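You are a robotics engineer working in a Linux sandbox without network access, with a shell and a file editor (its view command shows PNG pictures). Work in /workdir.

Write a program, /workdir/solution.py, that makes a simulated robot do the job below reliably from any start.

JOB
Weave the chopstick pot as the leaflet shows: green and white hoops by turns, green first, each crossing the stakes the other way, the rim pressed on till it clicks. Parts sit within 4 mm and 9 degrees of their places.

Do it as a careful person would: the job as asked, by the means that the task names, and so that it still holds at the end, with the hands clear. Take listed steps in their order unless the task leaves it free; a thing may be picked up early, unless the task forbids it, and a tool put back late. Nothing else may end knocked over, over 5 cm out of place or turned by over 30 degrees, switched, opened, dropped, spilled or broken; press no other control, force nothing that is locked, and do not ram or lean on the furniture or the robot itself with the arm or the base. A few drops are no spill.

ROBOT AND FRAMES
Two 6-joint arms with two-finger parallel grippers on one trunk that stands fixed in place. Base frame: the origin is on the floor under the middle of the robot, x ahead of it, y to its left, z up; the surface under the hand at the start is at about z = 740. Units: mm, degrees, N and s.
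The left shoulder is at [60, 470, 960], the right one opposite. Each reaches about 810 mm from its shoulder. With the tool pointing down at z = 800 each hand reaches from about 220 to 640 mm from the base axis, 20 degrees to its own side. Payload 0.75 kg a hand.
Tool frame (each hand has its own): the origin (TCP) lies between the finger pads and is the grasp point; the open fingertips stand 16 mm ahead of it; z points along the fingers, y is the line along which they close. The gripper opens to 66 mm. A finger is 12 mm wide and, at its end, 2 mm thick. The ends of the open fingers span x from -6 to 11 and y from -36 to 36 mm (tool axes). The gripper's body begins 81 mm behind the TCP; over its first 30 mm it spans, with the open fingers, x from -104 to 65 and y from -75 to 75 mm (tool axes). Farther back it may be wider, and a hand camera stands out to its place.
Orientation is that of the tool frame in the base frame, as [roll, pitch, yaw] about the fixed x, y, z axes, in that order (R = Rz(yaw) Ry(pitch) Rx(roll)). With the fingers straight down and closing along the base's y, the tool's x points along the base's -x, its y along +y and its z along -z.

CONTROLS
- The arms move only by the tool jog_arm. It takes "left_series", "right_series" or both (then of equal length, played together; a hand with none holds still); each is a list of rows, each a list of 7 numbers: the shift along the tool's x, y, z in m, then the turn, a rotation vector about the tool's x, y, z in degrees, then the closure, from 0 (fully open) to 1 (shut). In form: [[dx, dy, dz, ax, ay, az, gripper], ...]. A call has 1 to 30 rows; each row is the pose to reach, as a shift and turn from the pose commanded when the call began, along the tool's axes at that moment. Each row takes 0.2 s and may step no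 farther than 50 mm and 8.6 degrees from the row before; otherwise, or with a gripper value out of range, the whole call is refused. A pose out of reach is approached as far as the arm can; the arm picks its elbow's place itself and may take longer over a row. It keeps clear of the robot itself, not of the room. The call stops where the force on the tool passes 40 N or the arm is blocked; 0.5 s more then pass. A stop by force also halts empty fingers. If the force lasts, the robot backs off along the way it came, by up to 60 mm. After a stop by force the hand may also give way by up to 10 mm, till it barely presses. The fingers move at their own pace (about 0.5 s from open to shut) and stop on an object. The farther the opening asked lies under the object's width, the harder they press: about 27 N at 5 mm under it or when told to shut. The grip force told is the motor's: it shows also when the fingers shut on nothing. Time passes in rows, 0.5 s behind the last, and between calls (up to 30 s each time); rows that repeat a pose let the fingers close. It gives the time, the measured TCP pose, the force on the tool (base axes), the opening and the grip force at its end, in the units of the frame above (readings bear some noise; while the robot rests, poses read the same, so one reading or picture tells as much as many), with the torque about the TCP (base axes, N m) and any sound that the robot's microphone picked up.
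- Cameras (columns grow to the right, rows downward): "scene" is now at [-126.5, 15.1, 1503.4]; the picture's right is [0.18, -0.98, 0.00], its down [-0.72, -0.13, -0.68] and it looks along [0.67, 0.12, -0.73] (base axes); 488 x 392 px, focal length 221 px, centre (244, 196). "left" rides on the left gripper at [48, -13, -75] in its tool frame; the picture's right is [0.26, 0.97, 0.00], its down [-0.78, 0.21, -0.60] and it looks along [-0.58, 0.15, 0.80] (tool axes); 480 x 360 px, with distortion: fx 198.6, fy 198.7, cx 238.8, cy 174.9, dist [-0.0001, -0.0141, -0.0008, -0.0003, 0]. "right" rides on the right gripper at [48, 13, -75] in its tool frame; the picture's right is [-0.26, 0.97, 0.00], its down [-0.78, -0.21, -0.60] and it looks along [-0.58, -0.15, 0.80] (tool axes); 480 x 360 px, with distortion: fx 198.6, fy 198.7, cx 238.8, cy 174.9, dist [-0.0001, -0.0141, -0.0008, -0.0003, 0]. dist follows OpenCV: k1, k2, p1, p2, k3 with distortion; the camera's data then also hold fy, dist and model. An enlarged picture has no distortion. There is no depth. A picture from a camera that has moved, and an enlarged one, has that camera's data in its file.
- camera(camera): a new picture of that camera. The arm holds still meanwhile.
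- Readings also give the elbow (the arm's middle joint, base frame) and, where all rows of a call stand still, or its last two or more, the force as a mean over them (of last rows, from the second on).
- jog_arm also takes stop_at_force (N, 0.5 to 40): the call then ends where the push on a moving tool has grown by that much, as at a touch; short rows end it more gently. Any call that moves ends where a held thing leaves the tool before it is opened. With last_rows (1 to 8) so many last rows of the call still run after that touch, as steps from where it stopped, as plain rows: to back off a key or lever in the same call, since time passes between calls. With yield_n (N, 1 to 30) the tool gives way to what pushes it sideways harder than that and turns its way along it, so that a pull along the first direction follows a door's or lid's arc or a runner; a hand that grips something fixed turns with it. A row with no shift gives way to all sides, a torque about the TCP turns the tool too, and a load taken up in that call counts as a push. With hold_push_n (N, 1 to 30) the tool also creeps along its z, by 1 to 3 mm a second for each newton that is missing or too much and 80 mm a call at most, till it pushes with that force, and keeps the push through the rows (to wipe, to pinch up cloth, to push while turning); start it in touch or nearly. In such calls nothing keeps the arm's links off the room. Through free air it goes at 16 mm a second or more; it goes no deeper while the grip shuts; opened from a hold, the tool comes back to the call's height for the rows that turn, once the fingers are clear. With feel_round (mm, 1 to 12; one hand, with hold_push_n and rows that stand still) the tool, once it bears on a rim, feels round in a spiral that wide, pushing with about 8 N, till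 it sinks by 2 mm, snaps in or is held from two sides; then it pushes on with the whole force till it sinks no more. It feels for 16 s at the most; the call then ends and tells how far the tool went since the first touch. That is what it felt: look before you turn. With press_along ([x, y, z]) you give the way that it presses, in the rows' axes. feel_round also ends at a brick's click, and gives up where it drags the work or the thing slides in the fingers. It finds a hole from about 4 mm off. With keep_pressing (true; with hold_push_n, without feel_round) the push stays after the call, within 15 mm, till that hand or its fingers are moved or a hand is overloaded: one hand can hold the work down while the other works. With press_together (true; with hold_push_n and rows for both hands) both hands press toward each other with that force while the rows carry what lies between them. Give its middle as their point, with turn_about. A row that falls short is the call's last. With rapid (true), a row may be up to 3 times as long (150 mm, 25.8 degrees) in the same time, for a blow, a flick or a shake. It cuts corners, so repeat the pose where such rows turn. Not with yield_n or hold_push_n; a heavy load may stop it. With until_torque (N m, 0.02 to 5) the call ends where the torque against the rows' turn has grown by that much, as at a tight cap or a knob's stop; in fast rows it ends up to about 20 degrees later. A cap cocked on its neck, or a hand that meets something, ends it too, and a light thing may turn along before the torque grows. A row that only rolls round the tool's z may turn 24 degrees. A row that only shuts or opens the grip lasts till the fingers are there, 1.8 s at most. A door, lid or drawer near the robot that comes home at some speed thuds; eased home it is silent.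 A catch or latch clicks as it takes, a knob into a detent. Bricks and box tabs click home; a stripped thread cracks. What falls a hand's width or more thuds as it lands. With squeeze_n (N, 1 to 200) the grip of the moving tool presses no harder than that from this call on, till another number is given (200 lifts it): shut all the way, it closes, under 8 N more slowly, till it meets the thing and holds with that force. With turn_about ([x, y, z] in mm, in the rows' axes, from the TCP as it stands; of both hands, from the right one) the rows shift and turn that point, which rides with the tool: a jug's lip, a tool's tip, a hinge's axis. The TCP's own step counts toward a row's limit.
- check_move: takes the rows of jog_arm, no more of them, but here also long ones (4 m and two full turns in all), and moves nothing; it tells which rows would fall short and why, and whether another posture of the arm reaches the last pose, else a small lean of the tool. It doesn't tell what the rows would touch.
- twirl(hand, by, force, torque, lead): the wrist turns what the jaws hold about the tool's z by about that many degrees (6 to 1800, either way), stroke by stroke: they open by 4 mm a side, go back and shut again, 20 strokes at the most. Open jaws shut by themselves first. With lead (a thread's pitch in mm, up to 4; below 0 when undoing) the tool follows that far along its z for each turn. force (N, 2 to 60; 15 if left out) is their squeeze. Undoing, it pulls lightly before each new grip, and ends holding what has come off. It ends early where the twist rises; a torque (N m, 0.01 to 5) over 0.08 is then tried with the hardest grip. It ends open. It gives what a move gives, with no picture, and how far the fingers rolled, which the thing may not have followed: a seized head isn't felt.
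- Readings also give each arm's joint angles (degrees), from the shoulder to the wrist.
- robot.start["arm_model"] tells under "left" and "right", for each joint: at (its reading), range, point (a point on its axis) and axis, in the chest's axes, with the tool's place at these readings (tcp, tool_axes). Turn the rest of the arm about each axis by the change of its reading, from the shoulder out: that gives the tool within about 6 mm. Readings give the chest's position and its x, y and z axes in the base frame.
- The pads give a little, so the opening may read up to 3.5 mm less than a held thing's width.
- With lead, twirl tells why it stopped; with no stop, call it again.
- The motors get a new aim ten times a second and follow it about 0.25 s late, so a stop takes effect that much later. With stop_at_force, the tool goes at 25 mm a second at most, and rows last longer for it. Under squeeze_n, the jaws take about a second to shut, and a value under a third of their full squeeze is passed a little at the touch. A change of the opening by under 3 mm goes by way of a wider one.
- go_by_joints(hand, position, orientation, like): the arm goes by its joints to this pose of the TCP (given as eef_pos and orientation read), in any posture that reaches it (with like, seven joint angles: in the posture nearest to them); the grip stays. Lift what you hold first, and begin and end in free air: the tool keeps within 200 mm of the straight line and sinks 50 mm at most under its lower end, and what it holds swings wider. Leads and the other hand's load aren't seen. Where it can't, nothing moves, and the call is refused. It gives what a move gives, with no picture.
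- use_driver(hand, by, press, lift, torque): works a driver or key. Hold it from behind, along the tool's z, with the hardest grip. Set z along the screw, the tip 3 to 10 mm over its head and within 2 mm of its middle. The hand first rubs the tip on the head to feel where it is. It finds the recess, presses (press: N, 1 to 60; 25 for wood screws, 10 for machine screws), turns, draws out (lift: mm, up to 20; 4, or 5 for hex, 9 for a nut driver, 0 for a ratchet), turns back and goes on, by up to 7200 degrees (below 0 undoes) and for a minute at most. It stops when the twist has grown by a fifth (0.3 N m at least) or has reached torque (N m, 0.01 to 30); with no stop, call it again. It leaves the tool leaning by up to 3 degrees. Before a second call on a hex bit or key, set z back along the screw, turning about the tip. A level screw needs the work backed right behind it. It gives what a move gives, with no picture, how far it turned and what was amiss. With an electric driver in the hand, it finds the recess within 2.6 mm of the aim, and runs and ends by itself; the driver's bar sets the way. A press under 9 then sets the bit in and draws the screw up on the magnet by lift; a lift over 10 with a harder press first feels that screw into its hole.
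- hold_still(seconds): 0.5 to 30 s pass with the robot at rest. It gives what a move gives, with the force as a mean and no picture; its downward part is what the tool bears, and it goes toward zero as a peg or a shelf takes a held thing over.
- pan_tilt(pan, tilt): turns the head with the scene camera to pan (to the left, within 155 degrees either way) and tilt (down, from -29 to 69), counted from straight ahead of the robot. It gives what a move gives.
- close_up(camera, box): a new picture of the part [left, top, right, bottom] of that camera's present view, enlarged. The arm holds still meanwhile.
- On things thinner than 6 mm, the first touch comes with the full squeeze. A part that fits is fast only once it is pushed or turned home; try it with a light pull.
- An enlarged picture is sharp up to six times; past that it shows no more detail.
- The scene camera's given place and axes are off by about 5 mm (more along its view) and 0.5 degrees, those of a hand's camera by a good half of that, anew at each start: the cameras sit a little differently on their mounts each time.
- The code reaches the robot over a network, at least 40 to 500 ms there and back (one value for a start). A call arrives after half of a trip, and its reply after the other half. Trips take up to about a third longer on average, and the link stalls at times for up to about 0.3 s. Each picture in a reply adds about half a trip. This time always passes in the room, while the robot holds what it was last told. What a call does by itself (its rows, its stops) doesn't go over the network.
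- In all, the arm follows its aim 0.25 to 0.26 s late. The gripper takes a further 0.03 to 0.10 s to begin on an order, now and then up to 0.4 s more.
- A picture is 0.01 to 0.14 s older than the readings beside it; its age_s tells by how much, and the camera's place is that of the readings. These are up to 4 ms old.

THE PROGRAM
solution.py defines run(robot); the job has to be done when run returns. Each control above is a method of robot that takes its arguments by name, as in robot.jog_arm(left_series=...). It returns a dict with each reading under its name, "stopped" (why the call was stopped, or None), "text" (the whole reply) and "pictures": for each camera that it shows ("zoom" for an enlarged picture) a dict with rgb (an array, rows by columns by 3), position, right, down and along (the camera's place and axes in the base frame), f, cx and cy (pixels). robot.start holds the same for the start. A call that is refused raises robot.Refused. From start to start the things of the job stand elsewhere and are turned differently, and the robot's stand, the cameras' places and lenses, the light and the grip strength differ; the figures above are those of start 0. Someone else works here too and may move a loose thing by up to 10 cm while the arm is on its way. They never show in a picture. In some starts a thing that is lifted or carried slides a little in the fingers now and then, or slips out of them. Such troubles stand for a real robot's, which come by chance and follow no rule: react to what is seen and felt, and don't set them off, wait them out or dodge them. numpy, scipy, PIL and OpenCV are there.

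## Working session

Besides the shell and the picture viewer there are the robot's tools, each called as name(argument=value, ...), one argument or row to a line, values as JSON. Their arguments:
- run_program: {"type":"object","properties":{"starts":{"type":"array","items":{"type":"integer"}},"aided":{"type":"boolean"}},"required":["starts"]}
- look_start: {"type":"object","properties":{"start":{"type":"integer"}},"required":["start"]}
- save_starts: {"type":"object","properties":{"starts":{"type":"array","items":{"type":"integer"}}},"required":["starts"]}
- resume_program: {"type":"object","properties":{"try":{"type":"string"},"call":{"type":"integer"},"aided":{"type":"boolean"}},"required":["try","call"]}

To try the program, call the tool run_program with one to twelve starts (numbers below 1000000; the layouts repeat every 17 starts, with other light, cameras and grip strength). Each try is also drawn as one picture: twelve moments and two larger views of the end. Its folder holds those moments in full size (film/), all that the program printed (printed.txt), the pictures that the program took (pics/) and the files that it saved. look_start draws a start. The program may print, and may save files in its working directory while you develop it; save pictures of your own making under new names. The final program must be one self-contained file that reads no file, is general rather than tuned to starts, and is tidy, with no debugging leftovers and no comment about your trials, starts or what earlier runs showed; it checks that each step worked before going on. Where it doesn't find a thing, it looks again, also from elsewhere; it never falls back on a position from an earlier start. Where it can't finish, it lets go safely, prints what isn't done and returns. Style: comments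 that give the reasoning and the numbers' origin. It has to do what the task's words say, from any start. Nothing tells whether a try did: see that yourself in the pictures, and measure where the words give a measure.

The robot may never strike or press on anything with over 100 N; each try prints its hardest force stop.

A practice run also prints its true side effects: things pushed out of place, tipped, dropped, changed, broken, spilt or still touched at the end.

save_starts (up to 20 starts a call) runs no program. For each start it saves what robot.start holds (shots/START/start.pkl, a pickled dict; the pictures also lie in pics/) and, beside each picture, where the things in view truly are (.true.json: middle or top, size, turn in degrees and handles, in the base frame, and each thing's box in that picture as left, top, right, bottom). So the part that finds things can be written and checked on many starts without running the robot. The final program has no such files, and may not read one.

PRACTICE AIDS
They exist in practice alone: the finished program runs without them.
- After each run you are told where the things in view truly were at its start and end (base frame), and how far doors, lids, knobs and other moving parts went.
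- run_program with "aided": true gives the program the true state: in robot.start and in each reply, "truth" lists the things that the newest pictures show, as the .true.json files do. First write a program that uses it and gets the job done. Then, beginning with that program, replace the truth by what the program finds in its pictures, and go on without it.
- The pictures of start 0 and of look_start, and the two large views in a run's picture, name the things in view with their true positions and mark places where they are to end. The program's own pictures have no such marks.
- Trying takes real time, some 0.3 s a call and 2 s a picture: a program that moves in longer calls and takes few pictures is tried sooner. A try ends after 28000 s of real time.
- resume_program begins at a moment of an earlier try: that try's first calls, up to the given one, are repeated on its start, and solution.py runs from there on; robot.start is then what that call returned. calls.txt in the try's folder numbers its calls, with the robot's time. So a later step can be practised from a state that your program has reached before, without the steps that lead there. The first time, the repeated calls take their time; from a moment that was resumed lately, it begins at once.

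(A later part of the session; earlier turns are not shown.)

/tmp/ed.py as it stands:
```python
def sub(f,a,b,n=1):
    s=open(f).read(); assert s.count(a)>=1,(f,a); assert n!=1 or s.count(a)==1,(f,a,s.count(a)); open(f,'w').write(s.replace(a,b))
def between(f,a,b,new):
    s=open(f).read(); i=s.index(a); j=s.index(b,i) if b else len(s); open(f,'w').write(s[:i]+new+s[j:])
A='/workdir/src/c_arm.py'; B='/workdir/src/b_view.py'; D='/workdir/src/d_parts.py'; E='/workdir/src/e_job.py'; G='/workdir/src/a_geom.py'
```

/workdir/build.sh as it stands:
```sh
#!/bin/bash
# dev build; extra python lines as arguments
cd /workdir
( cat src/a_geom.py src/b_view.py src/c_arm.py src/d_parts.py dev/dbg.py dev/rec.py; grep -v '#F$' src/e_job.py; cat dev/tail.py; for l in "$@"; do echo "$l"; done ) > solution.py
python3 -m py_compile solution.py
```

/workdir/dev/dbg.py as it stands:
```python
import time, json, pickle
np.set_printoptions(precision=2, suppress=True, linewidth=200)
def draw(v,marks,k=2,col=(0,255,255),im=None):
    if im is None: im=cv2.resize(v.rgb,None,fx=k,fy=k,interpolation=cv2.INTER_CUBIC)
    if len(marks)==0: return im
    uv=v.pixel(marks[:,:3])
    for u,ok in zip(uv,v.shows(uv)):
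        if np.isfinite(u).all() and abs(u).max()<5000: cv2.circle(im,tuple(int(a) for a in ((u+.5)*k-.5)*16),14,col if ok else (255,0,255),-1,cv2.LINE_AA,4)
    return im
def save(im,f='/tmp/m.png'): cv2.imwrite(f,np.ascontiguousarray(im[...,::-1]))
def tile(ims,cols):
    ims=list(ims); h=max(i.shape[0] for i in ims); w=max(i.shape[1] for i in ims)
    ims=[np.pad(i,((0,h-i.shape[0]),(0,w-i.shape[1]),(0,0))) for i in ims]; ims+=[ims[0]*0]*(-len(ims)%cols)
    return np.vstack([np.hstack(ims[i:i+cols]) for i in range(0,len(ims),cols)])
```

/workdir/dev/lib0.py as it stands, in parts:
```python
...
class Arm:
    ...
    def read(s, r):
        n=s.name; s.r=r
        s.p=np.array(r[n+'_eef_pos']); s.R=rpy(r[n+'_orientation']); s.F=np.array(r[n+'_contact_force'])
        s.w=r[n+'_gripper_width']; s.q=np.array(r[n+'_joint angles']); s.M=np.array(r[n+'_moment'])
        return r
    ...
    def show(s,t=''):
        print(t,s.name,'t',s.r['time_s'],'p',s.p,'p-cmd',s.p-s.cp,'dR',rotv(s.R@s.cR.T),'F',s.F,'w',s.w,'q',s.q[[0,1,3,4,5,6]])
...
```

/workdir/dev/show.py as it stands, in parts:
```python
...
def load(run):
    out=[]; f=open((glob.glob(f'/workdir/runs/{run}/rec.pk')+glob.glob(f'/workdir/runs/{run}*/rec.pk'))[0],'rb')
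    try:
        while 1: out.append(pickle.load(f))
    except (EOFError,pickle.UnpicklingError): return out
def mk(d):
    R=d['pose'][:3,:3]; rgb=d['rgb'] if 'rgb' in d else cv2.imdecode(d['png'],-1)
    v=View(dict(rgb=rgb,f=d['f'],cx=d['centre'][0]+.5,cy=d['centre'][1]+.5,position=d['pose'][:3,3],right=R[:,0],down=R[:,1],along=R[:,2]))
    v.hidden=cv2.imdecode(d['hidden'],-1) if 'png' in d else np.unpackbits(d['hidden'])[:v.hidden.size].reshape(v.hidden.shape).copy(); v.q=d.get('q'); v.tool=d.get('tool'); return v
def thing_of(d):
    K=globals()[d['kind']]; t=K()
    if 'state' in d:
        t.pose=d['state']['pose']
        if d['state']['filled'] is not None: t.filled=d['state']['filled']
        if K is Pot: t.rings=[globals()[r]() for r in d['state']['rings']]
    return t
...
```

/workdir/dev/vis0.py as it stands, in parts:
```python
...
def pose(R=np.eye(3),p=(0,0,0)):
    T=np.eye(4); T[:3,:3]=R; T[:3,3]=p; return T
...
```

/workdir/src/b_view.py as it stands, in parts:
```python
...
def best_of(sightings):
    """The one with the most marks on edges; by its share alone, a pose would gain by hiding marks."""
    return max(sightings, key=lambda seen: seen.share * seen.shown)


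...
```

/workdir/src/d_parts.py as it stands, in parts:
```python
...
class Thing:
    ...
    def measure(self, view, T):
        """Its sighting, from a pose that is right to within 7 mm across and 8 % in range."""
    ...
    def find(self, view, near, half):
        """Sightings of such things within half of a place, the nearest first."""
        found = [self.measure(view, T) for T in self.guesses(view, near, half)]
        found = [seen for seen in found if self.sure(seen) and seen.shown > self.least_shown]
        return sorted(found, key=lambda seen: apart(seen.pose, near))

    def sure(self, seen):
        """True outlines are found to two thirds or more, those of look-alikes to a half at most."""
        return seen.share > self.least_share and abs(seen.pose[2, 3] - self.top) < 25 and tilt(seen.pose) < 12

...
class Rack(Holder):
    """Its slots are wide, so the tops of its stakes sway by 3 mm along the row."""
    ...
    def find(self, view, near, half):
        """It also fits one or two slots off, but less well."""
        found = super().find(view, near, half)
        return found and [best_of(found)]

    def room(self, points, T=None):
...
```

```bash
cd /workdir; cat src/b_view.py
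```

```text
# ---------------------------------------------------------------- shapes

class Shape:
    """A solid lofted through rings of corners, each anticlockwise from above.

    The rings run up its outside; a hollow solid goes on down its inside.
    """

    def __init__(self, rings, hollow=False, spacing=3.):
        self.rings, self.corners = len(rings), np.vstack(rings)
        index = np.arange(len(self.corners)).reshape(len(rings), -1)
        pairs = list(zip(index, np.roll(index, -1, 0)))
        faces = [[a[i - 1], a[i], b[i], b[i - 1]]
                 for a, b in (pairs if hollow else pairs[:-1]) for i in range(len(a))]
        self.faces = np.array(faces if hollow else faces + [index[0][::-1], index[-1]])
        quads = self.corners[self.faces]
        self.middles = quads.mean(1)
        self.normals = np.cross(quads[:, 2] - quads[:, 0], quads[:, 3] - quads[:, 1])
        owner = {(f[i - 1], f[i]): k for k, f in enumerate(self.faces) for i in range(4)}
        marks, sides = [], []
        for (i, j), k in owner.items():
            a, b = self.corners[i], self.corners[j]
            marks.append(line(a, b, max(1, round(norm(b - a) / spacing))))
            sides += [(k, owner[j, i])] * len(marks[-1])
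        self.marks, self.sides = np.vstack(marks), np.array(sides)

    def outline(self, T, view):
        """Marks along the silhouette, running so that the solid is on their left."""
        facing = ((app(inv(T), view.place) - self.middles) * self.normals).sum(1) > 0
        return self.marks[facing[self.sides[:, 0]] & ~facing[self.sides[:, 1]]]


def line(a, b, count):
    """Marks (place and direction) spread along an edge."""
    a, b = np.array(a, float), np.array(b, float)
    t = (np.arange(count)[:, None] + .5) / count
    return np.c_[a + (b - a) * t, np.tile(unit(b - a), (count, 1))]


def loop(corners, spacing):
    return np.vstack([line(a, b, max(1, round(norm(b - a) / spacing)))
                      for a, b in zip(np.roll(corners, 1, 0), corners)])


def moved(T, marks):
    return np.c_[app(T, marks[:, :3]), marks[:, 3:] @ T[:3, :3].T]


def circle(radius, z, count=48):
    return np.array([radius * way(a) + [0, 0, z] for a in np.arange(count) * 360 / count])


def box(x, y, z):
    return np.array([[x, -y, z], [x, y, z], [-x, y, z], [-x, -y, z]], float)


def hoop_ring(offset, z, outer=41.5, inner=34.5, long=8.5, short=7.5):
    """A hoop's 16 corners: flats outside and inside the stakes by turns, joined by slants."""
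    flats = [(outer, long, 0), (inner, short, 45)]
    mid = np.array([rot([0, 0, 90 * k + turn]) @ [r, side * half, z]
                    for k in range(4) for r, half, turn in flats for side in (-1, 1)])
    out = np.cross(unit(mid - np.roll(mid, 1, 0)), [0, 0, 1])
    mitre = out + np.roll(out, -1, 0)
    return mid + offset * mitre / (mitre * out).sum(1)[:, None]


# ---------------------------------------------------------------- pictures

class View:
    """A picture without distortion, and the pose of its camera."""

    def __init__(self, picture):
        self.rgb = picture['rgb']
        self.f, self.centre = picture['f'], np.array([picture['cx'], picture['cy']]) - .5
        u, _, v = np.linalg.svd(np.c_[picture['right'], picture['down'], picture['along']])
        self.pose = pose(picture['position'], u @ v)
        # In logarithms, light and colour cast only add a constant; 12 tames the dark grain.
        log = np.log(cv2.GaussianBlur(self.rgb.astype(np.float32), (0, 0), .8) + 12)
        # A fourth channel is zero on all kinds of wood, and grows toward green.
        self.log = np.dstack([log, np.maximum(log[..., 1] - log[..., 0] + .2, 0)])
        self.hidden = np.zeros(self.rgb.shape[:2], np.uint8)

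    @property
    def place(self):
        return self.pose[:3, 3]

    def pixel(self, points):
        c = (np.asarray(points, float) - self.place) @ self.pose[:3, :3]
        return self.centre + self.f * c[..., :2] / np.maximum(c[..., 2:], 1)

    def at(self, image, uv):
        grid = np.clip(uv, -9, 9999).astype(np.float32).reshape(len(uv), -1, 2)
        values = cv2.remap(image, grid, None, cv2.INTER_LINEAR, borderMode=cv2.BORDER_REPLICATE)
        return values.reshape(uv.shape[:-1] + image.shape[2:])

    def shows(self, uv):
        inside = (uv > 2).all(-1) & (uv < np.array(self.hidden.shape[::-1]) - 3).all(-1)
        return inside & (self.at(self.hidden, uv) == 0)

    def across(self, marks):
        """The marks' pixels and the directions to their left."""
        uv = self.pixel(marks[:, :3])
        along = unit(self.pixel(marks[:, :3] + .1 * marks[:, 3:]) - uv)
        return uv, np.c_[along[:, 1], -along[:, 0]]

    def edges(self, marks, reach, tone):
        """For each mark the best edge within reach pixels: its pixel, normal and weight.

        Only edges count at which the tone (weights of the log channels) rises to the left.
        """
        uv, normal = self.across(marks)
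        steps = np.arange(-reach - 1, reach + 1.01, .5)
        probes = uv[:, None] + normal[:, None] * steps[:, None]
        profile = sum(self.at(self.log, probes + normal[:, None, ::-1] * [side, -side])
                      for side in (-1.5, 0, 1.5)) / 3
        slope = (profile[:, 2:] - profile[:, :-2]) @ tone
        before, here, after = slope[:, :-2], slope[:, 1:-1], slope[:, 2:]
        steps = steps[2:-2]
        # A slope of .02 a pixel is the grain's, one of .1 is a clear edge.
        clear = np.minimum(here / .1, 1) * ((here >= after) & (here > before) & (here > .02))
        best = np.arange(len(uv)), (clear * np.exp(-1.4 * (steps / reach) ** 2)).argmax(1)
        bend = np.minimum(before[best] - 2 * here[best] + after[best], -1e-6)
        offset = steps[best[1]] + np.clip(.25 * (before[best] - after[best]) / bend, -.5, .5)
        return uv + normal * offset[:, None], normal, clear[best] * self.shows(uv)

    def contrast(self, marks, poses, tone, width):
        """For each pose, how much the tone rises across the marks, over width mm a side."""
        image = self.log @ np.float32(tone)
        middle = moved(poses[len(poses) // 2], marks)
        normal = self.across(middle)[1] * np.maximum(width * self.f / norm(middle[:, :3] - self.place), 1.5)[:, None]
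        uv = self.pixel(np.einsum('kij,nj->kni', poses[:, :3, :3], marks[:, :3]) + poses[:, None, :3, 3])
        rise = self.at(image, uv + normal) - self.at(image, uv - normal)
        return (np.clip(rise, -.4, .4) * self.shows(uv)).sum(1)

    def behind(self, solids):
        """The same picture, with what lies behind the hulls of these point sets left out."""
        view = copy.copy(self)
        view.hidden = self.hidden.copy()
        for points in solids:
            hull = cv2.convexHull(np.clip(self.pixel(points), -9999, 9999).astype(np.int32))
            cv2.fillConvexPoly(view.hidden, hull, 1)
            cv2.polylines(view.hidden, [hull], True, 1, 7)
        return view

    def search(self, thing, middle, half, cell=2.5):
        """Rough (score, pose) of such things on the table within half of middle, best first.

        The picture is laid flat at the thing's height. Each of its spokes asks that the tone
        stands out at a first point against the others, and that those are bare table.
        """
        pad, count = int(abs(thing.spokes).max() / cell) + 1, int(half / cell)
        steps = np.arange(-count - pad, count + pad + .9, .5) * cell
        uv = self.pixel(np.stack(np.broadcast_arrays(
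            middle[0] + steps[:, None], middle[1] + steps, thing.top), -1))
        flat, seen = self.at(self.log, uv), self.shows(uv)[::2, ::2]
        tone = flat @ np.float32(thing.hue)
        size = 2 * round(2 * thing.slack / cell) + 1
        on = cv2.dilate(tone, cv2.getStructuringElement(cv2.MORPH_ELLIPSE, (size, size)))[::2, ::2]
        # The table's sheen lifts its log green by up to .3; the leaflet's paper lies .7 above.
        bright = flat[..., 1] > np.percentile(self.log[self.hidden == 0, 1], 30) + .5
        off = (tone + bright)[::2, ::2]
        scores = []
        for yaw in thing.headings:
            total = 0
            for spoke in np.rint(thing.spokes @ rot([0, 0, yaw])[:2, :2].T / cell).astype(int) + pad:
                first, *others = [np.s_[i:i + 2 * count + 1, j:j + 2 * count + 1] for i, j in spoke]
                rise = (on[first] - np.max([off[part] for part in others], 0)) / thing.rise
                total += np.tanh(4 * rise - 1.3) * (seen[first] & seen[others[0]])
            scores.append(cv2.blur(np.float32(total) / len(thing.spokes), (3, 3)))
        score, turn = np.max(scores, 0), np.argmax(scores, 0)
        found = []
        while score.max() > .3:
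            i, j = np.unravel_index(score.argmax(), score.shape)
            xy = middle[:2] + (np.array([i, j]) - count) * cell
            found.append((score[i, j], level(xy, thing.top, thing.headings[turn[i, j]])))
            cv2.circle(score, (int(j), int(i)), int(60 / cell), 0, -1)
        return found


# A model is a list of (view, marks_of, tone); marks_of(pose, view) gives marks in its frame.
Sighting = namedtuple('Sighting', 'pose share shown doubt')


def scan(model, starts, shifts, width):
    """Of all starts, each with all shifts, the pose whose outline has the most contrast."""
    tried = []
    for T in starts:
        values = sum(view.contrast(marks_of(T, view), T @ shifts, tone, width) for view, marks_of, tone in model)
        tried.append((values.max(), T @ shifts[values.argmax()]))
    return max(tried, key=lambda pair: pair[0])[1]


def best_of(sightings):
    """The one with the most marks on edges; by its share alone, a pose would gain by hiding marks."""
    return max(sightings, key=lambda seen: seen.share * seen.shown)


def fit(model, start, spread, reaches=(6, 5, 4, 3, 2, 2, 1.5)):
    """Lays a model onto the edges in pictures, the search narrowing through reaches (pixels).

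    spread tells how far it may shift and turn from start along its own axes. Gives the pose,
    the share of the marks in view that lie on an edge, the share in view, and the pose's covariance.
    """
    x = np.zeros(6)
    prior = np.diag(1 / np.array(spread, float) ** 2)
    for reach in reaches:
        T = bump(start, x)
        views, marks = [part[0] for part in model], [marks_of(T, view) for view, marks_of, _ in model]
        found = [view.edges(moved(T, m), reach, tone) for (view, _, tone), m in zip(model, marks)]
        clear = np.concatenate([weight for _, _, weight in found])

        def gaps(x):
            T = bump(start, x)
            return np.concatenate([((view.pixel(app(T, m[:, :3])) - uv) * normal).sum(1)
                                   for view, m, (uv, normal, _) in zip(views, marks, found)])

        gap, slopes = slope_of(gaps, x)
        step = np.zeros(6)
        for _ in range(4):
            weight = clear / (1 + ((gap + slopes @ step) / (.25 * reach)) ** 2)
            known = slopes.T @ (slopes * weight[:, None])
            step = -np.linalg.solve(known + prior, slopes.T @ (weight * gap) + prior @ x)
        x = x + step
    hits = ((clear > 0) & (abs(gap + slopes @ step) < 1.2)).sum()
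    shown = sum(view.shows(view.pixel(app(T, m[:, :3]))).sum() for view, m in zip(views, marks))
    # Neighbouring marks err alike, so they count half; the .001 keeps a ring's turn finite.
    return Sighting(bump(start, x), hits / max(shown, 30), shown / len(gap),
                    np.linalg.inv(known / 2 + .001 * np.eye(6)))
```

```bash
cd /workdir; ls -la runs/031_start46 runs/031_start52 | grep -v pics; python3 dev/show.py 031_start52 '644<=c<=672' 4 1; cp /tmp/m.png /tmp/m3.png; sed -n '/^ 660  1240 TROUBLE/,+14p' runs/031_start52/log.txt | cut -c1-170; python3 dev/show.py 031_start46 '326<=c<=340' 3 1
```

```text
runs/031_start46:
total 58228
drwxr-xr-x   5 agent agent     4096 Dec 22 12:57 .
drwxr-xr-x 108 agent agent     4096 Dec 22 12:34 ..
-rw-r--r--   1 agent agent    16901 Jan  1  1970 calls.txt
drwxr-xr-x   2 agent agent     4096 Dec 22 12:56 cp
drwxr-xr-x   2 agent agent     4096 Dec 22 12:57 film
-rw-r--r--   1 agent agent  1154150 Jan  1  1970 film.png
-rw-r--r--   1 agent agent    66694 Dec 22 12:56 log.txt
-rw-r--r--   1 agent agent      108 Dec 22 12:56 printed.txt
-rw-r--r--   1 agent agent 58223589 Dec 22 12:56 rec.pk
-rw-r--r--   1 agent agent   101259 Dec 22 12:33 solution.py

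runs/031_start52:
total 59660
drwxr-xr-x   5 agent agent     4096 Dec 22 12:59 .
drwxr-xr-x 108 agent agent     4096 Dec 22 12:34 ..
-rw-r--r--   1 agent agent    17255 Jan  1  1970 calls.txt
drwxr-xr-x   2 agent agent     4096 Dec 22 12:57 cp
drwxr-xr-x   2 agent agent     4096 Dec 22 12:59 film
-rw-r--r--   1 agent agent  1235437 Jan  1  1970 film.png
-rw-r--r--   1 agent agent    65372 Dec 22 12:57 log.txt
-rw-r--r--   1 agent agent      220 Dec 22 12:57 printed.txt
-rw-r--r--   1 agent agent 59616424 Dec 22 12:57 rec.pk
-rw-r--r--   1 agent agent   101259 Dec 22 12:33 solution.py
20
 660  1240 TROUBLE the green hoop is not seen in the fingers
 660  1240 --- step
 662  1249 rise left [-0.01  0.28  0.68  0.01 -0.07  0.09]
 662  1249 --- step
 662  1249 lay down [360.   355.   754.3    0.     0.     7.03]
 666  1261   down [-1.89  0.57 -0.6   0.03 -0.31  0.22] [-9.2  2.7  4.4]
 669  1265     see left green hoop [358.85 356.39 754.59  -0.13   0.39   6.33] moved [ 0.11  0.86  1.66 -0.32  0.5  -0.37] 0.89 [ 0.97  0.77 -0.63  1.99  2.04 -2.18]
 669  1265 --- step
 669  1265   options [np.float64(2.0)]
 669  1265 take green hoop left False lean 0.0 [-17.07  34.82 109.99  -2.44  33.32  22.11]
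 671  1271     see left green hoop [360.81 355.61 754.48  -0.29   0.37   6.95] moved [-0.18 -0.75 -0.36 -0.3   0.   -0.06] 1.0 [ 1.02  1.   -1.07  2.17  2.29 -2.94]
 673  1274     see left green hoop [362.26 354.87 754.2   -0.59   0.53   6.94] moved [-0.34 -0.18 -1.11 -0.25  0.33 -0.03] 0.97 [ 1.01  1.01 -1.36  2.21  2.42 -3.  ]
 674  1277       trim [-0.85 -0.29] 0.52 [-0.11 -0.13  0.08  0.07  0.06 -0.24]
 675  1278   at [-0.21 -0.14  0.68 -0.17  0.09  0.01]
 678  1282     held green hoop [-0.82  1.02 -0.07 -0.05  0.15 -0.1 ] 0.95 0.1
9Traceback (most recent call last):
  File "/workdir/dev/show.py", line 35, in <module>
    save(tile([pic(d,float(a[1] or 1),a[2]!='0') for d in ds[:16]],int(a[0] or 4)))
               ~~~^^^^^^^^^^^^^^^^^^^^^^^^^^^^^^
  File "/workdir/dev/show.py", line 25, in pic
    v=mk(d); im=cv2.resize(v.rgb,None,fx=k,fy=k,interpolation=cv2.INTER_CUBIC); T=d.get('T')
  File "/workdir/dev/show.py", line 13, in mk
    R=d['pose'][:3,:3]; rgb=d['rgb'] if 'rgb' in d else cv2.imdecode(d['png'],-1)
      ~^^^^^^^^
KeyError: 'pose'
Traceback (most recent call last):
  File "/workdir/dev/show.py", line 35, in <module>
    save(tile([pic(d,float(a[1] or 1),a[2]!='0') for d in ds[:16]],int(a[0] or 4)))
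               ~~~^^^^^^^^^^^^^^^^^^^^^^^^^^^^^^
  File "/workdir/dev/show.py", line 25, in pic
    v=mk(d); im=cv2.resize(v.rgb,None,fx=k,fy=k,interpolation=cv2.INTER_CUBIC); T=d.get('T')
  File "/workdir/dev/show.py", line 13, in mk
    R=d['pose'][:3,:3]; rgb=d['rgb'] if 'rgb' in d else cv2.imdecode(d['png'],-1)
      ~^^^^^^^^
KeyError: 'pose'
```

```bash
cd /workdir; python3 dev/show.py 031_start52 '"pose" in d and 644<=c<=672' 4 1; cp /tmp/m.png /tmp/m3.png; python3 dev/show.py 031_start46 '"pose" in d and 326<=c<=340' 2 1
```

```text
6
6
```

View /tmp/m3.png

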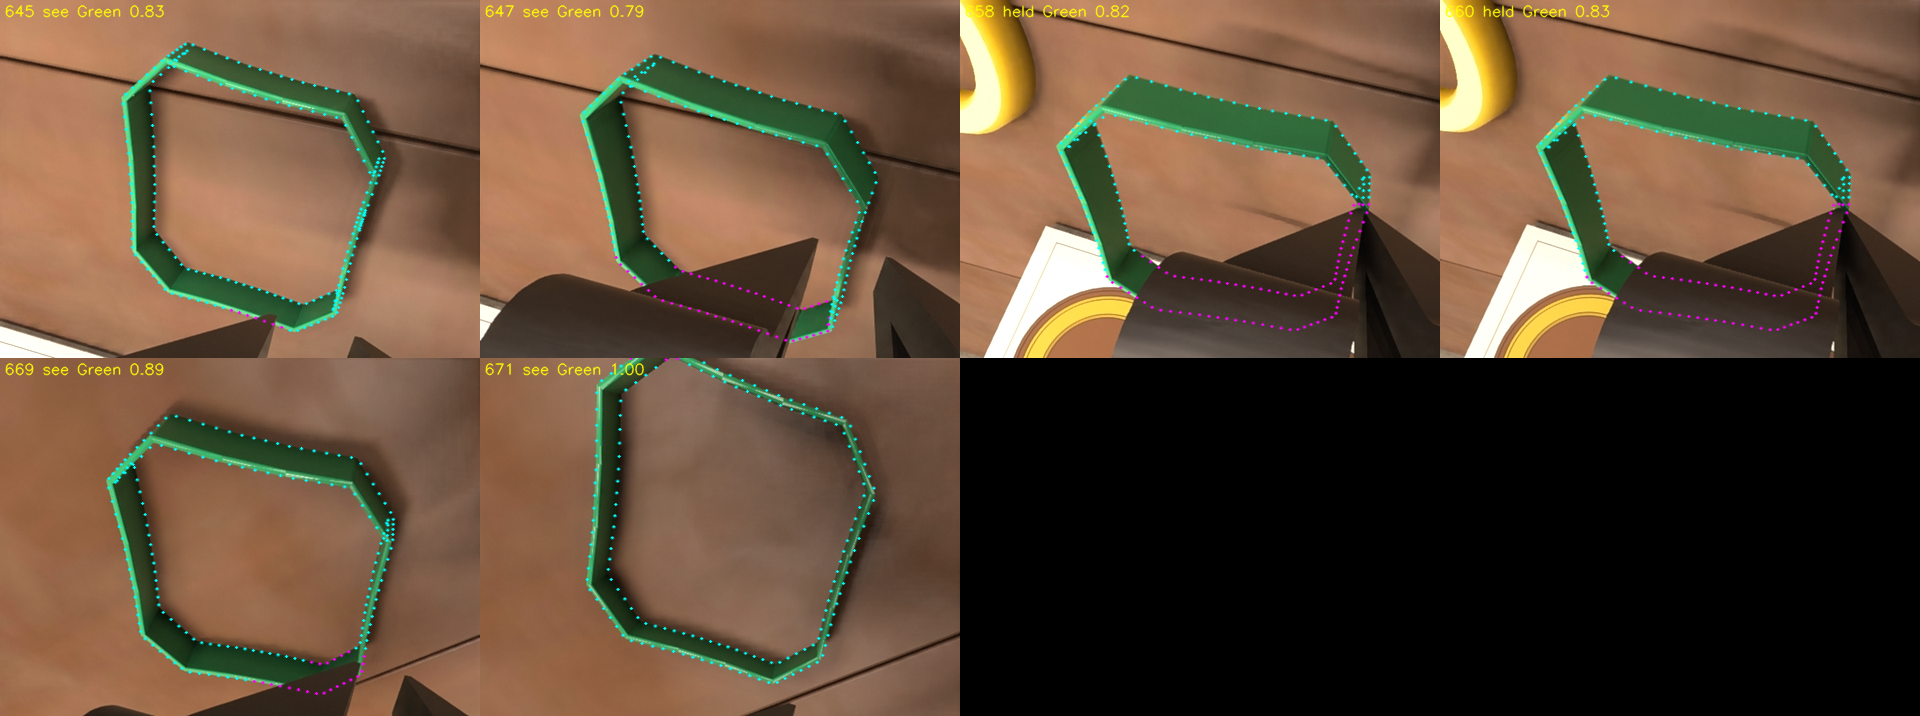

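View /tmp/m.png

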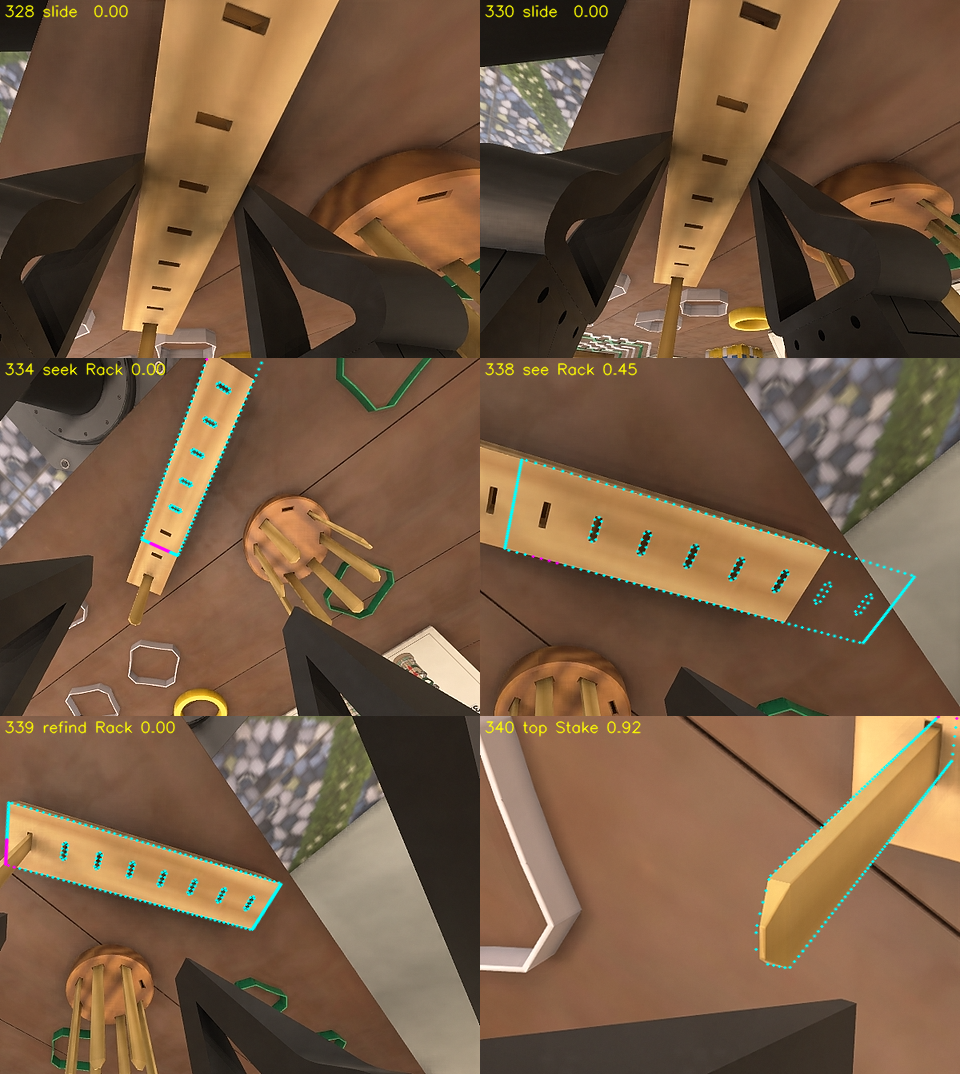

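```bash
cd /workdir; python3 - <<'EOF'
exec(open('/tmp/ed.py').read())
sub(D,'''        """It also fits one or two slots off, but less well."""
        found = super().find(view, near, half)
        return found and [best_of(found)]
''','''        """It also fits one or two slots off, but less well, so those places are tried too."""
        found = super().find(view, near, half)
        others = [self.measure(view, best_of(found).pose @ pose([28 * k, 0, 0])) for k in (-2, -1, 1, 2) if found]
        return found and [best_of(found + [seen for seen in others if self.sure(seen)])]
''')
EOF
cat > /tmp/racktest.py <<'EOF'
import sys,time
sys.argv=sys.argv[:1]
exec(open('/workdir/dev/show.py').read())
for run in ('031_start46','031_start43','031_start45','031_start39','031_start52'):
    for d in load(run):
        if d['tag'] in('seek','refind') and d.get('kind')=='Rack':
            t=thing_of(d); v=mk(d); t0=time.time(); f=t.find(v,d['T0'],125 if d['tag']=='seek' else 40)
            print(run,d['call'],d['tag'],d['T'] is not None and d['T'][:2,3].round(),[(s.pose[:2,3].round(),round(s.share,2),round(s.shown,2)) for s in f],round(time.time()-t0,1))
        if d['tag']=='over' and d['arm']=='left':
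            f=Rack(range(8)).find(mk(d),d['spot'],230); print(run,d['call'],'over',[(s.pose[:2,3].round(),round(s.share,2),round(s.shown,2)) for s in f])
EOF
python3 /tmp/racktest.py | sed 's/np.float64//g; s/array//g'
```

```text
031_start46 20 over []
031_start46 33 over []
031_start46 35 over [(([350.,  78.]), (1.0), (0.32))]
031_start46 37 over [(([349.,  78.]), (1.0), (0.72))]
031_start46 39 over []
031_start46 45 seek [351.  77.] [(([351.,  77.]), (1.0), (0.66))] 0.9
031_start46 334 seek [311. 158.] [(([336., 108.]), (1.0), (0.84))] 1.1
031_start46 339 refind [336. 109.] [(([336., 109.]), (1.0), (0.9))] 0.6
031_start46 392 seek [349.  86.] [(([349.,  86.]), (1.0), (0.98))] 1.2
031_start43 20 over [(([359.,  16.]), (1.0), (0.42))]
031_start43 32 over [(([335.,   5.]), (1.0), (0.36))]
031_start43 34 over [(([346.,   8.]), (0.95), (0.3))]
031_start43 36 over [(([347.,   8.]), (1.0), (0.32))]
031_start43 38 over []
031_start43 44 seek [340.   7.] [(([340.,   7.]), (0.94), (0.58))] 0.9
031_start43 311 seek [331.  94.] [(([331.,  94.]), (1.0), (0.77))] 1.1
031_start43 398 seek [341.  19.] [(([341.,  19.]), (1.0), (0.91))] 1.0
031_start45 21 over []
031_start45 34 over [(([374.,  25.]), (1.0), (0.41))]
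031_start45 36 over [(([371.,  24.]), (0.99), (0.48))]
031_start45 38 over [(([370.,  26.]), (1.0), (0.43))]
031_start45 44 seek [372.  23.] [(([372.,  23.]), (1.0), (0.52))] 1.0
031_start45 269 seek [350. 113.] [(([350., 113.]), (1.0), (0.84))] 1.2
031_start45 366 seek [372.  18.] [(([372.,  18.]), (1.0), (1.0))] 1.2
031_start39 20 over [(([428., 106.]), (1.0), (0.78))]
031_start39 32 over [(([454., 103.]), (0.99), (0.48))]
031_start39 34 over [(([442., 105.]), (1.0), (0.66))]
031_start39 36 over [(([437., 103.]), (1.0), (0.51))]
031_start39 38 over []
031_start39 44 seek [442. 105.] [(([442., 105.]), (1.0), (0.44))] 0.9
031_start39 301 seek [442. 160.] [(([442., 160.]), (1.0), (0.83))] 1.0
031_start39 347 seek [438. 107.] [(([438., 107.]), (1.0), (0.8))] 0.9
031_start52 20 over []
031_start52 32 over []
031_start52 34 over []
031_start52 36 over [(([300., 104.]), (1.0), (0.39))]
031_start52 38 over []
031_start52 44 seek [301. 102.] [(([301., 102.]), (1.0), (0.44))] 0.8
```

```bash
cd /workdir; ./build.sh; df -h /workdir | tail -1
```

```text
/dev/vda        252G  3.0G   79G   4% /
```

run_program(
  starts=[100,101,103,105,107,111,112,113,116,125,131,132],
)

```text
start 100: the simulator could not run this start; take another

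start 101: the simulator could not run this start; take another

start 103: the simulator could not run this start; take another

start 105: the simulator could not run this start; take another

start 107: the simulator could not run this start; take another

start 111: the simulator could not run this start; take another

start 112: the simulator could not run this start; take another

start 113: the simulator could not run this start; take another

start 116: the simulator could not run this start; take another

start 125: the simulator could not run this start; take another

start 131: the simulator could not run this start; take another

start 132: the simulator could not run this start; take another
```

```bash
cd /workdir; ls -lat runs | head -6; wc solution.py; python3 -c "
import importlib.util
s=importlib.util.spec_from_file_location('s','solution.py'); m=importlib.util.module_from_spec(s); import os; os.chdir('/tmp'); s.loader.exec_module(m); print('imports ok', m.run)" 2>&1 | tail -3; free -m; uptime; du -sh runs
```

```text
total 480
drwxr-xr-x   5 agent agent 4096 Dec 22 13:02 032_start131
drwxr-xr-x 120 agent agent 4096 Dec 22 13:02 .
drwxr-xr-x   5 agent agent 4096 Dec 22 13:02 032_start125
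drwxr-xr-x   5 agent agent 4096 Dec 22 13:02 032_start103
drwxr-xr-x   5 agent agent 4096 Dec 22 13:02 032_start101
  2054  12908 101452 solution.py
imports ok <function run at 0x7fed5439f060>
               total        used        free      shared  buff/cache   available
Mem:            3984         391        2918          13         911        3593
Swap:              0           0           0
 13:08:36 up 42 min,  0 users,  load average: 1.39, 1.18, 0.79
1.8G	runs
```

```bash
cd /workdir; ls -la runs/032_start131 runs/032_start100; for d in runs/032_*; do echo $d $(tail -1 $d/log.txt 2>/dev/null | cut -c1-80) "|" $(stat -c %y $d/log.txt 2>/dev/null | cut -c12-19) $(cat $d/printed.txt 2>/dev/null | tail -2); done
```

```text
runs/032_start100:
total 21592
drwxr-xr-x   5 agent agent     4096 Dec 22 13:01 .
drwxr-xr-x 120 agent agent     4096 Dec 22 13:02 ..
drwxr-xr-x   2 agent agent    20480 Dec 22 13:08 .link
drwxr-xr-x   2 agent agent     4096 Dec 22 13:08 cp
-rw-r--r--   1 agent agent    22029 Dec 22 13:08 log.txt
drwxr-xr-x   2 agent agent    12288 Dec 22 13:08 pics
-rw-r--r--   1 agent agent        0 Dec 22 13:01 printed.txt
-rw-r--r--   1 agent agent 21928230 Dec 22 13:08 rec.pk
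-rw-r--r--   1 agent agent   101452 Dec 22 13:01 solution.py

runs/032_start131:
total 18120
drwxr-xr-x   5 agent agent     4096 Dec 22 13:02 .
drwxr-xr-x 120 agent agent     4096 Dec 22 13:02 ..
drwxr-xr-x   2 agent agent    16384 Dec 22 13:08 .link
drwxr-xr-x   2 agent agent     4096 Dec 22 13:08 cp
-rw-r--r--   1 agent agent    18354 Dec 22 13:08 log.txt
drwxr-xr-x   2 agent agent     4096 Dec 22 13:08 pics
-rw-r--r--   1 agent agent        0 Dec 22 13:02 printed.txt
-rw-r--r--   1 agent agent 18387870 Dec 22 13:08 rec.pk
-rw-r--r--   1 agent agent   101452 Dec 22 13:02 solution.py
runs/032_start100 288 471 see left foot [411.29 143.74 765.8 -0.29 0.22 36.42] moved [ | 13:08:13
runs/032_start101 215 433 poised [ 0.8 -0.48] 5.35 | 13:08:14
runs/032_start103 236 440 plant 2 0 | 13:08:14
runs/032_start105 268 451 plant 3 180 | 13:08:14
runs/032_start107 262 508 held stake [-0.63 1.33 -0.02 -0.53 -0.23 -0.71] 0.95 1.5 | 13:08:14
runs/032_start111 259 511 plant 4 180 | 13:08:11
runs/032_start112 231 501 trim [ 0.08 -0.49] -0.01 [ 0.02 -0.22 0.39 -0.1 -0.41 -0.01] | 13:08:14
runs/032_start113 257 528 trim [0.03 0.2 ] -0.39 [-0.04 0.01 0.07 0.16 -0.07 -0.14] | 13:08:12 Trying again: the green hoop is not where it was.
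runs/032_start116 253 470 plant 1 0 | 13:08:11
runs/032_start125 218 445 poised [1.07 1.08] 7.27 | 13:08:13
runs/032_start131 239 417 plant 4 180 | 13:08:12
runs/032_start132 239 516 plant 4 180 | 13:08:13
```

```bash
cd /workdir; ps -eo pid,user,rss,etime,cmd --sort=-rss | head -6 | cut -c1-150; grep -B6 -A8 TROUBLE runs/032_start113/log.txt | cut -c1-170
```

```text
  PID USER       RSS     ELAPSED CMD
    1 root     13292       42:39 /process_api --firecracker-init --addr 0.0.0.0:2024 --max-ws-buffer-size 32768 --block-local-connections --log-vsock-
 1388 agent     4628       41:11 bash /dev/fd/3
 2512 agent     4172       00:00 ps -eo pid,user,rss,etime,cmd --sort=-rss
 2514 agent     3292       00:00 cut -c1-150
  40   103     see right white hoop [ 546.71 -366.77  756.89    1.67   -0.47   34.68] moved False 0.89 [ 1.08  0.27  0.48 -0.6  -1.64  3.1 ]
  40   103 --- step
  43   114     see left rack [367.65  20.96 772.26   0.88  -1.53 102.15] moved [-1.69  0.23  3.84 -0.63 -1.3  -0.24] 1.0 [-0.65 -0.    0.47  2.02 -1.03 -2.76]
  43   114 --- step
  43   114 take green hoop left True lean 0.0 [-27.22  64.23  50.97  -2.02  65.37  17.39]
  45   121     see left green hoop [507.27 201.61 754.42  -0.08   0.34   0.08] moved [ 0.48 -1.49  0.17 -0.13  0.72  0.34] 0.96 [-0.66  0.03  0.29  2.21 -1.09 -3.02]
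  48   124 TROUBLE the green hoop is not where it was
  48   124 --- step
  50   132 rise left [-0.01  0.95 -0.33 -0.01  0.   -0.01]
  50   132 --- step
  52   134     see left green hoop [506.67 274.88 754.55  -2.63  -0.89  -0.54] moved [ 0.36 70.63  1.27 -2.87 -1.34 -0.96] 0.83 [-0.64 -0.06  0.51  2.25 -0.91 -3.07]
  52   134 --- step
  52   134 take green hoop left True lean 0.0 [-22.77  48.2   83.42  -2.25  48.84 -61.83]
  54   141     see left green hoop [507.18 270.57 754.52   0.05   0.24  -0.64] moved [-0.3  -3.06 -0.16  0.26  0.39  0.01] 0.89 [-0.65 -0.05  0.45  2.09 -1.08 -2.85]
  56   144     see left green hoop [507.46 269.43 754.34   0.05  -0.02  -0.81] moved [ 0.28 -0.72 -0.6   0.04 -0.31 -0.1 ] 0.82 [-0.66 -0.06  0.36  2.02 -0.96 -2.75]
```

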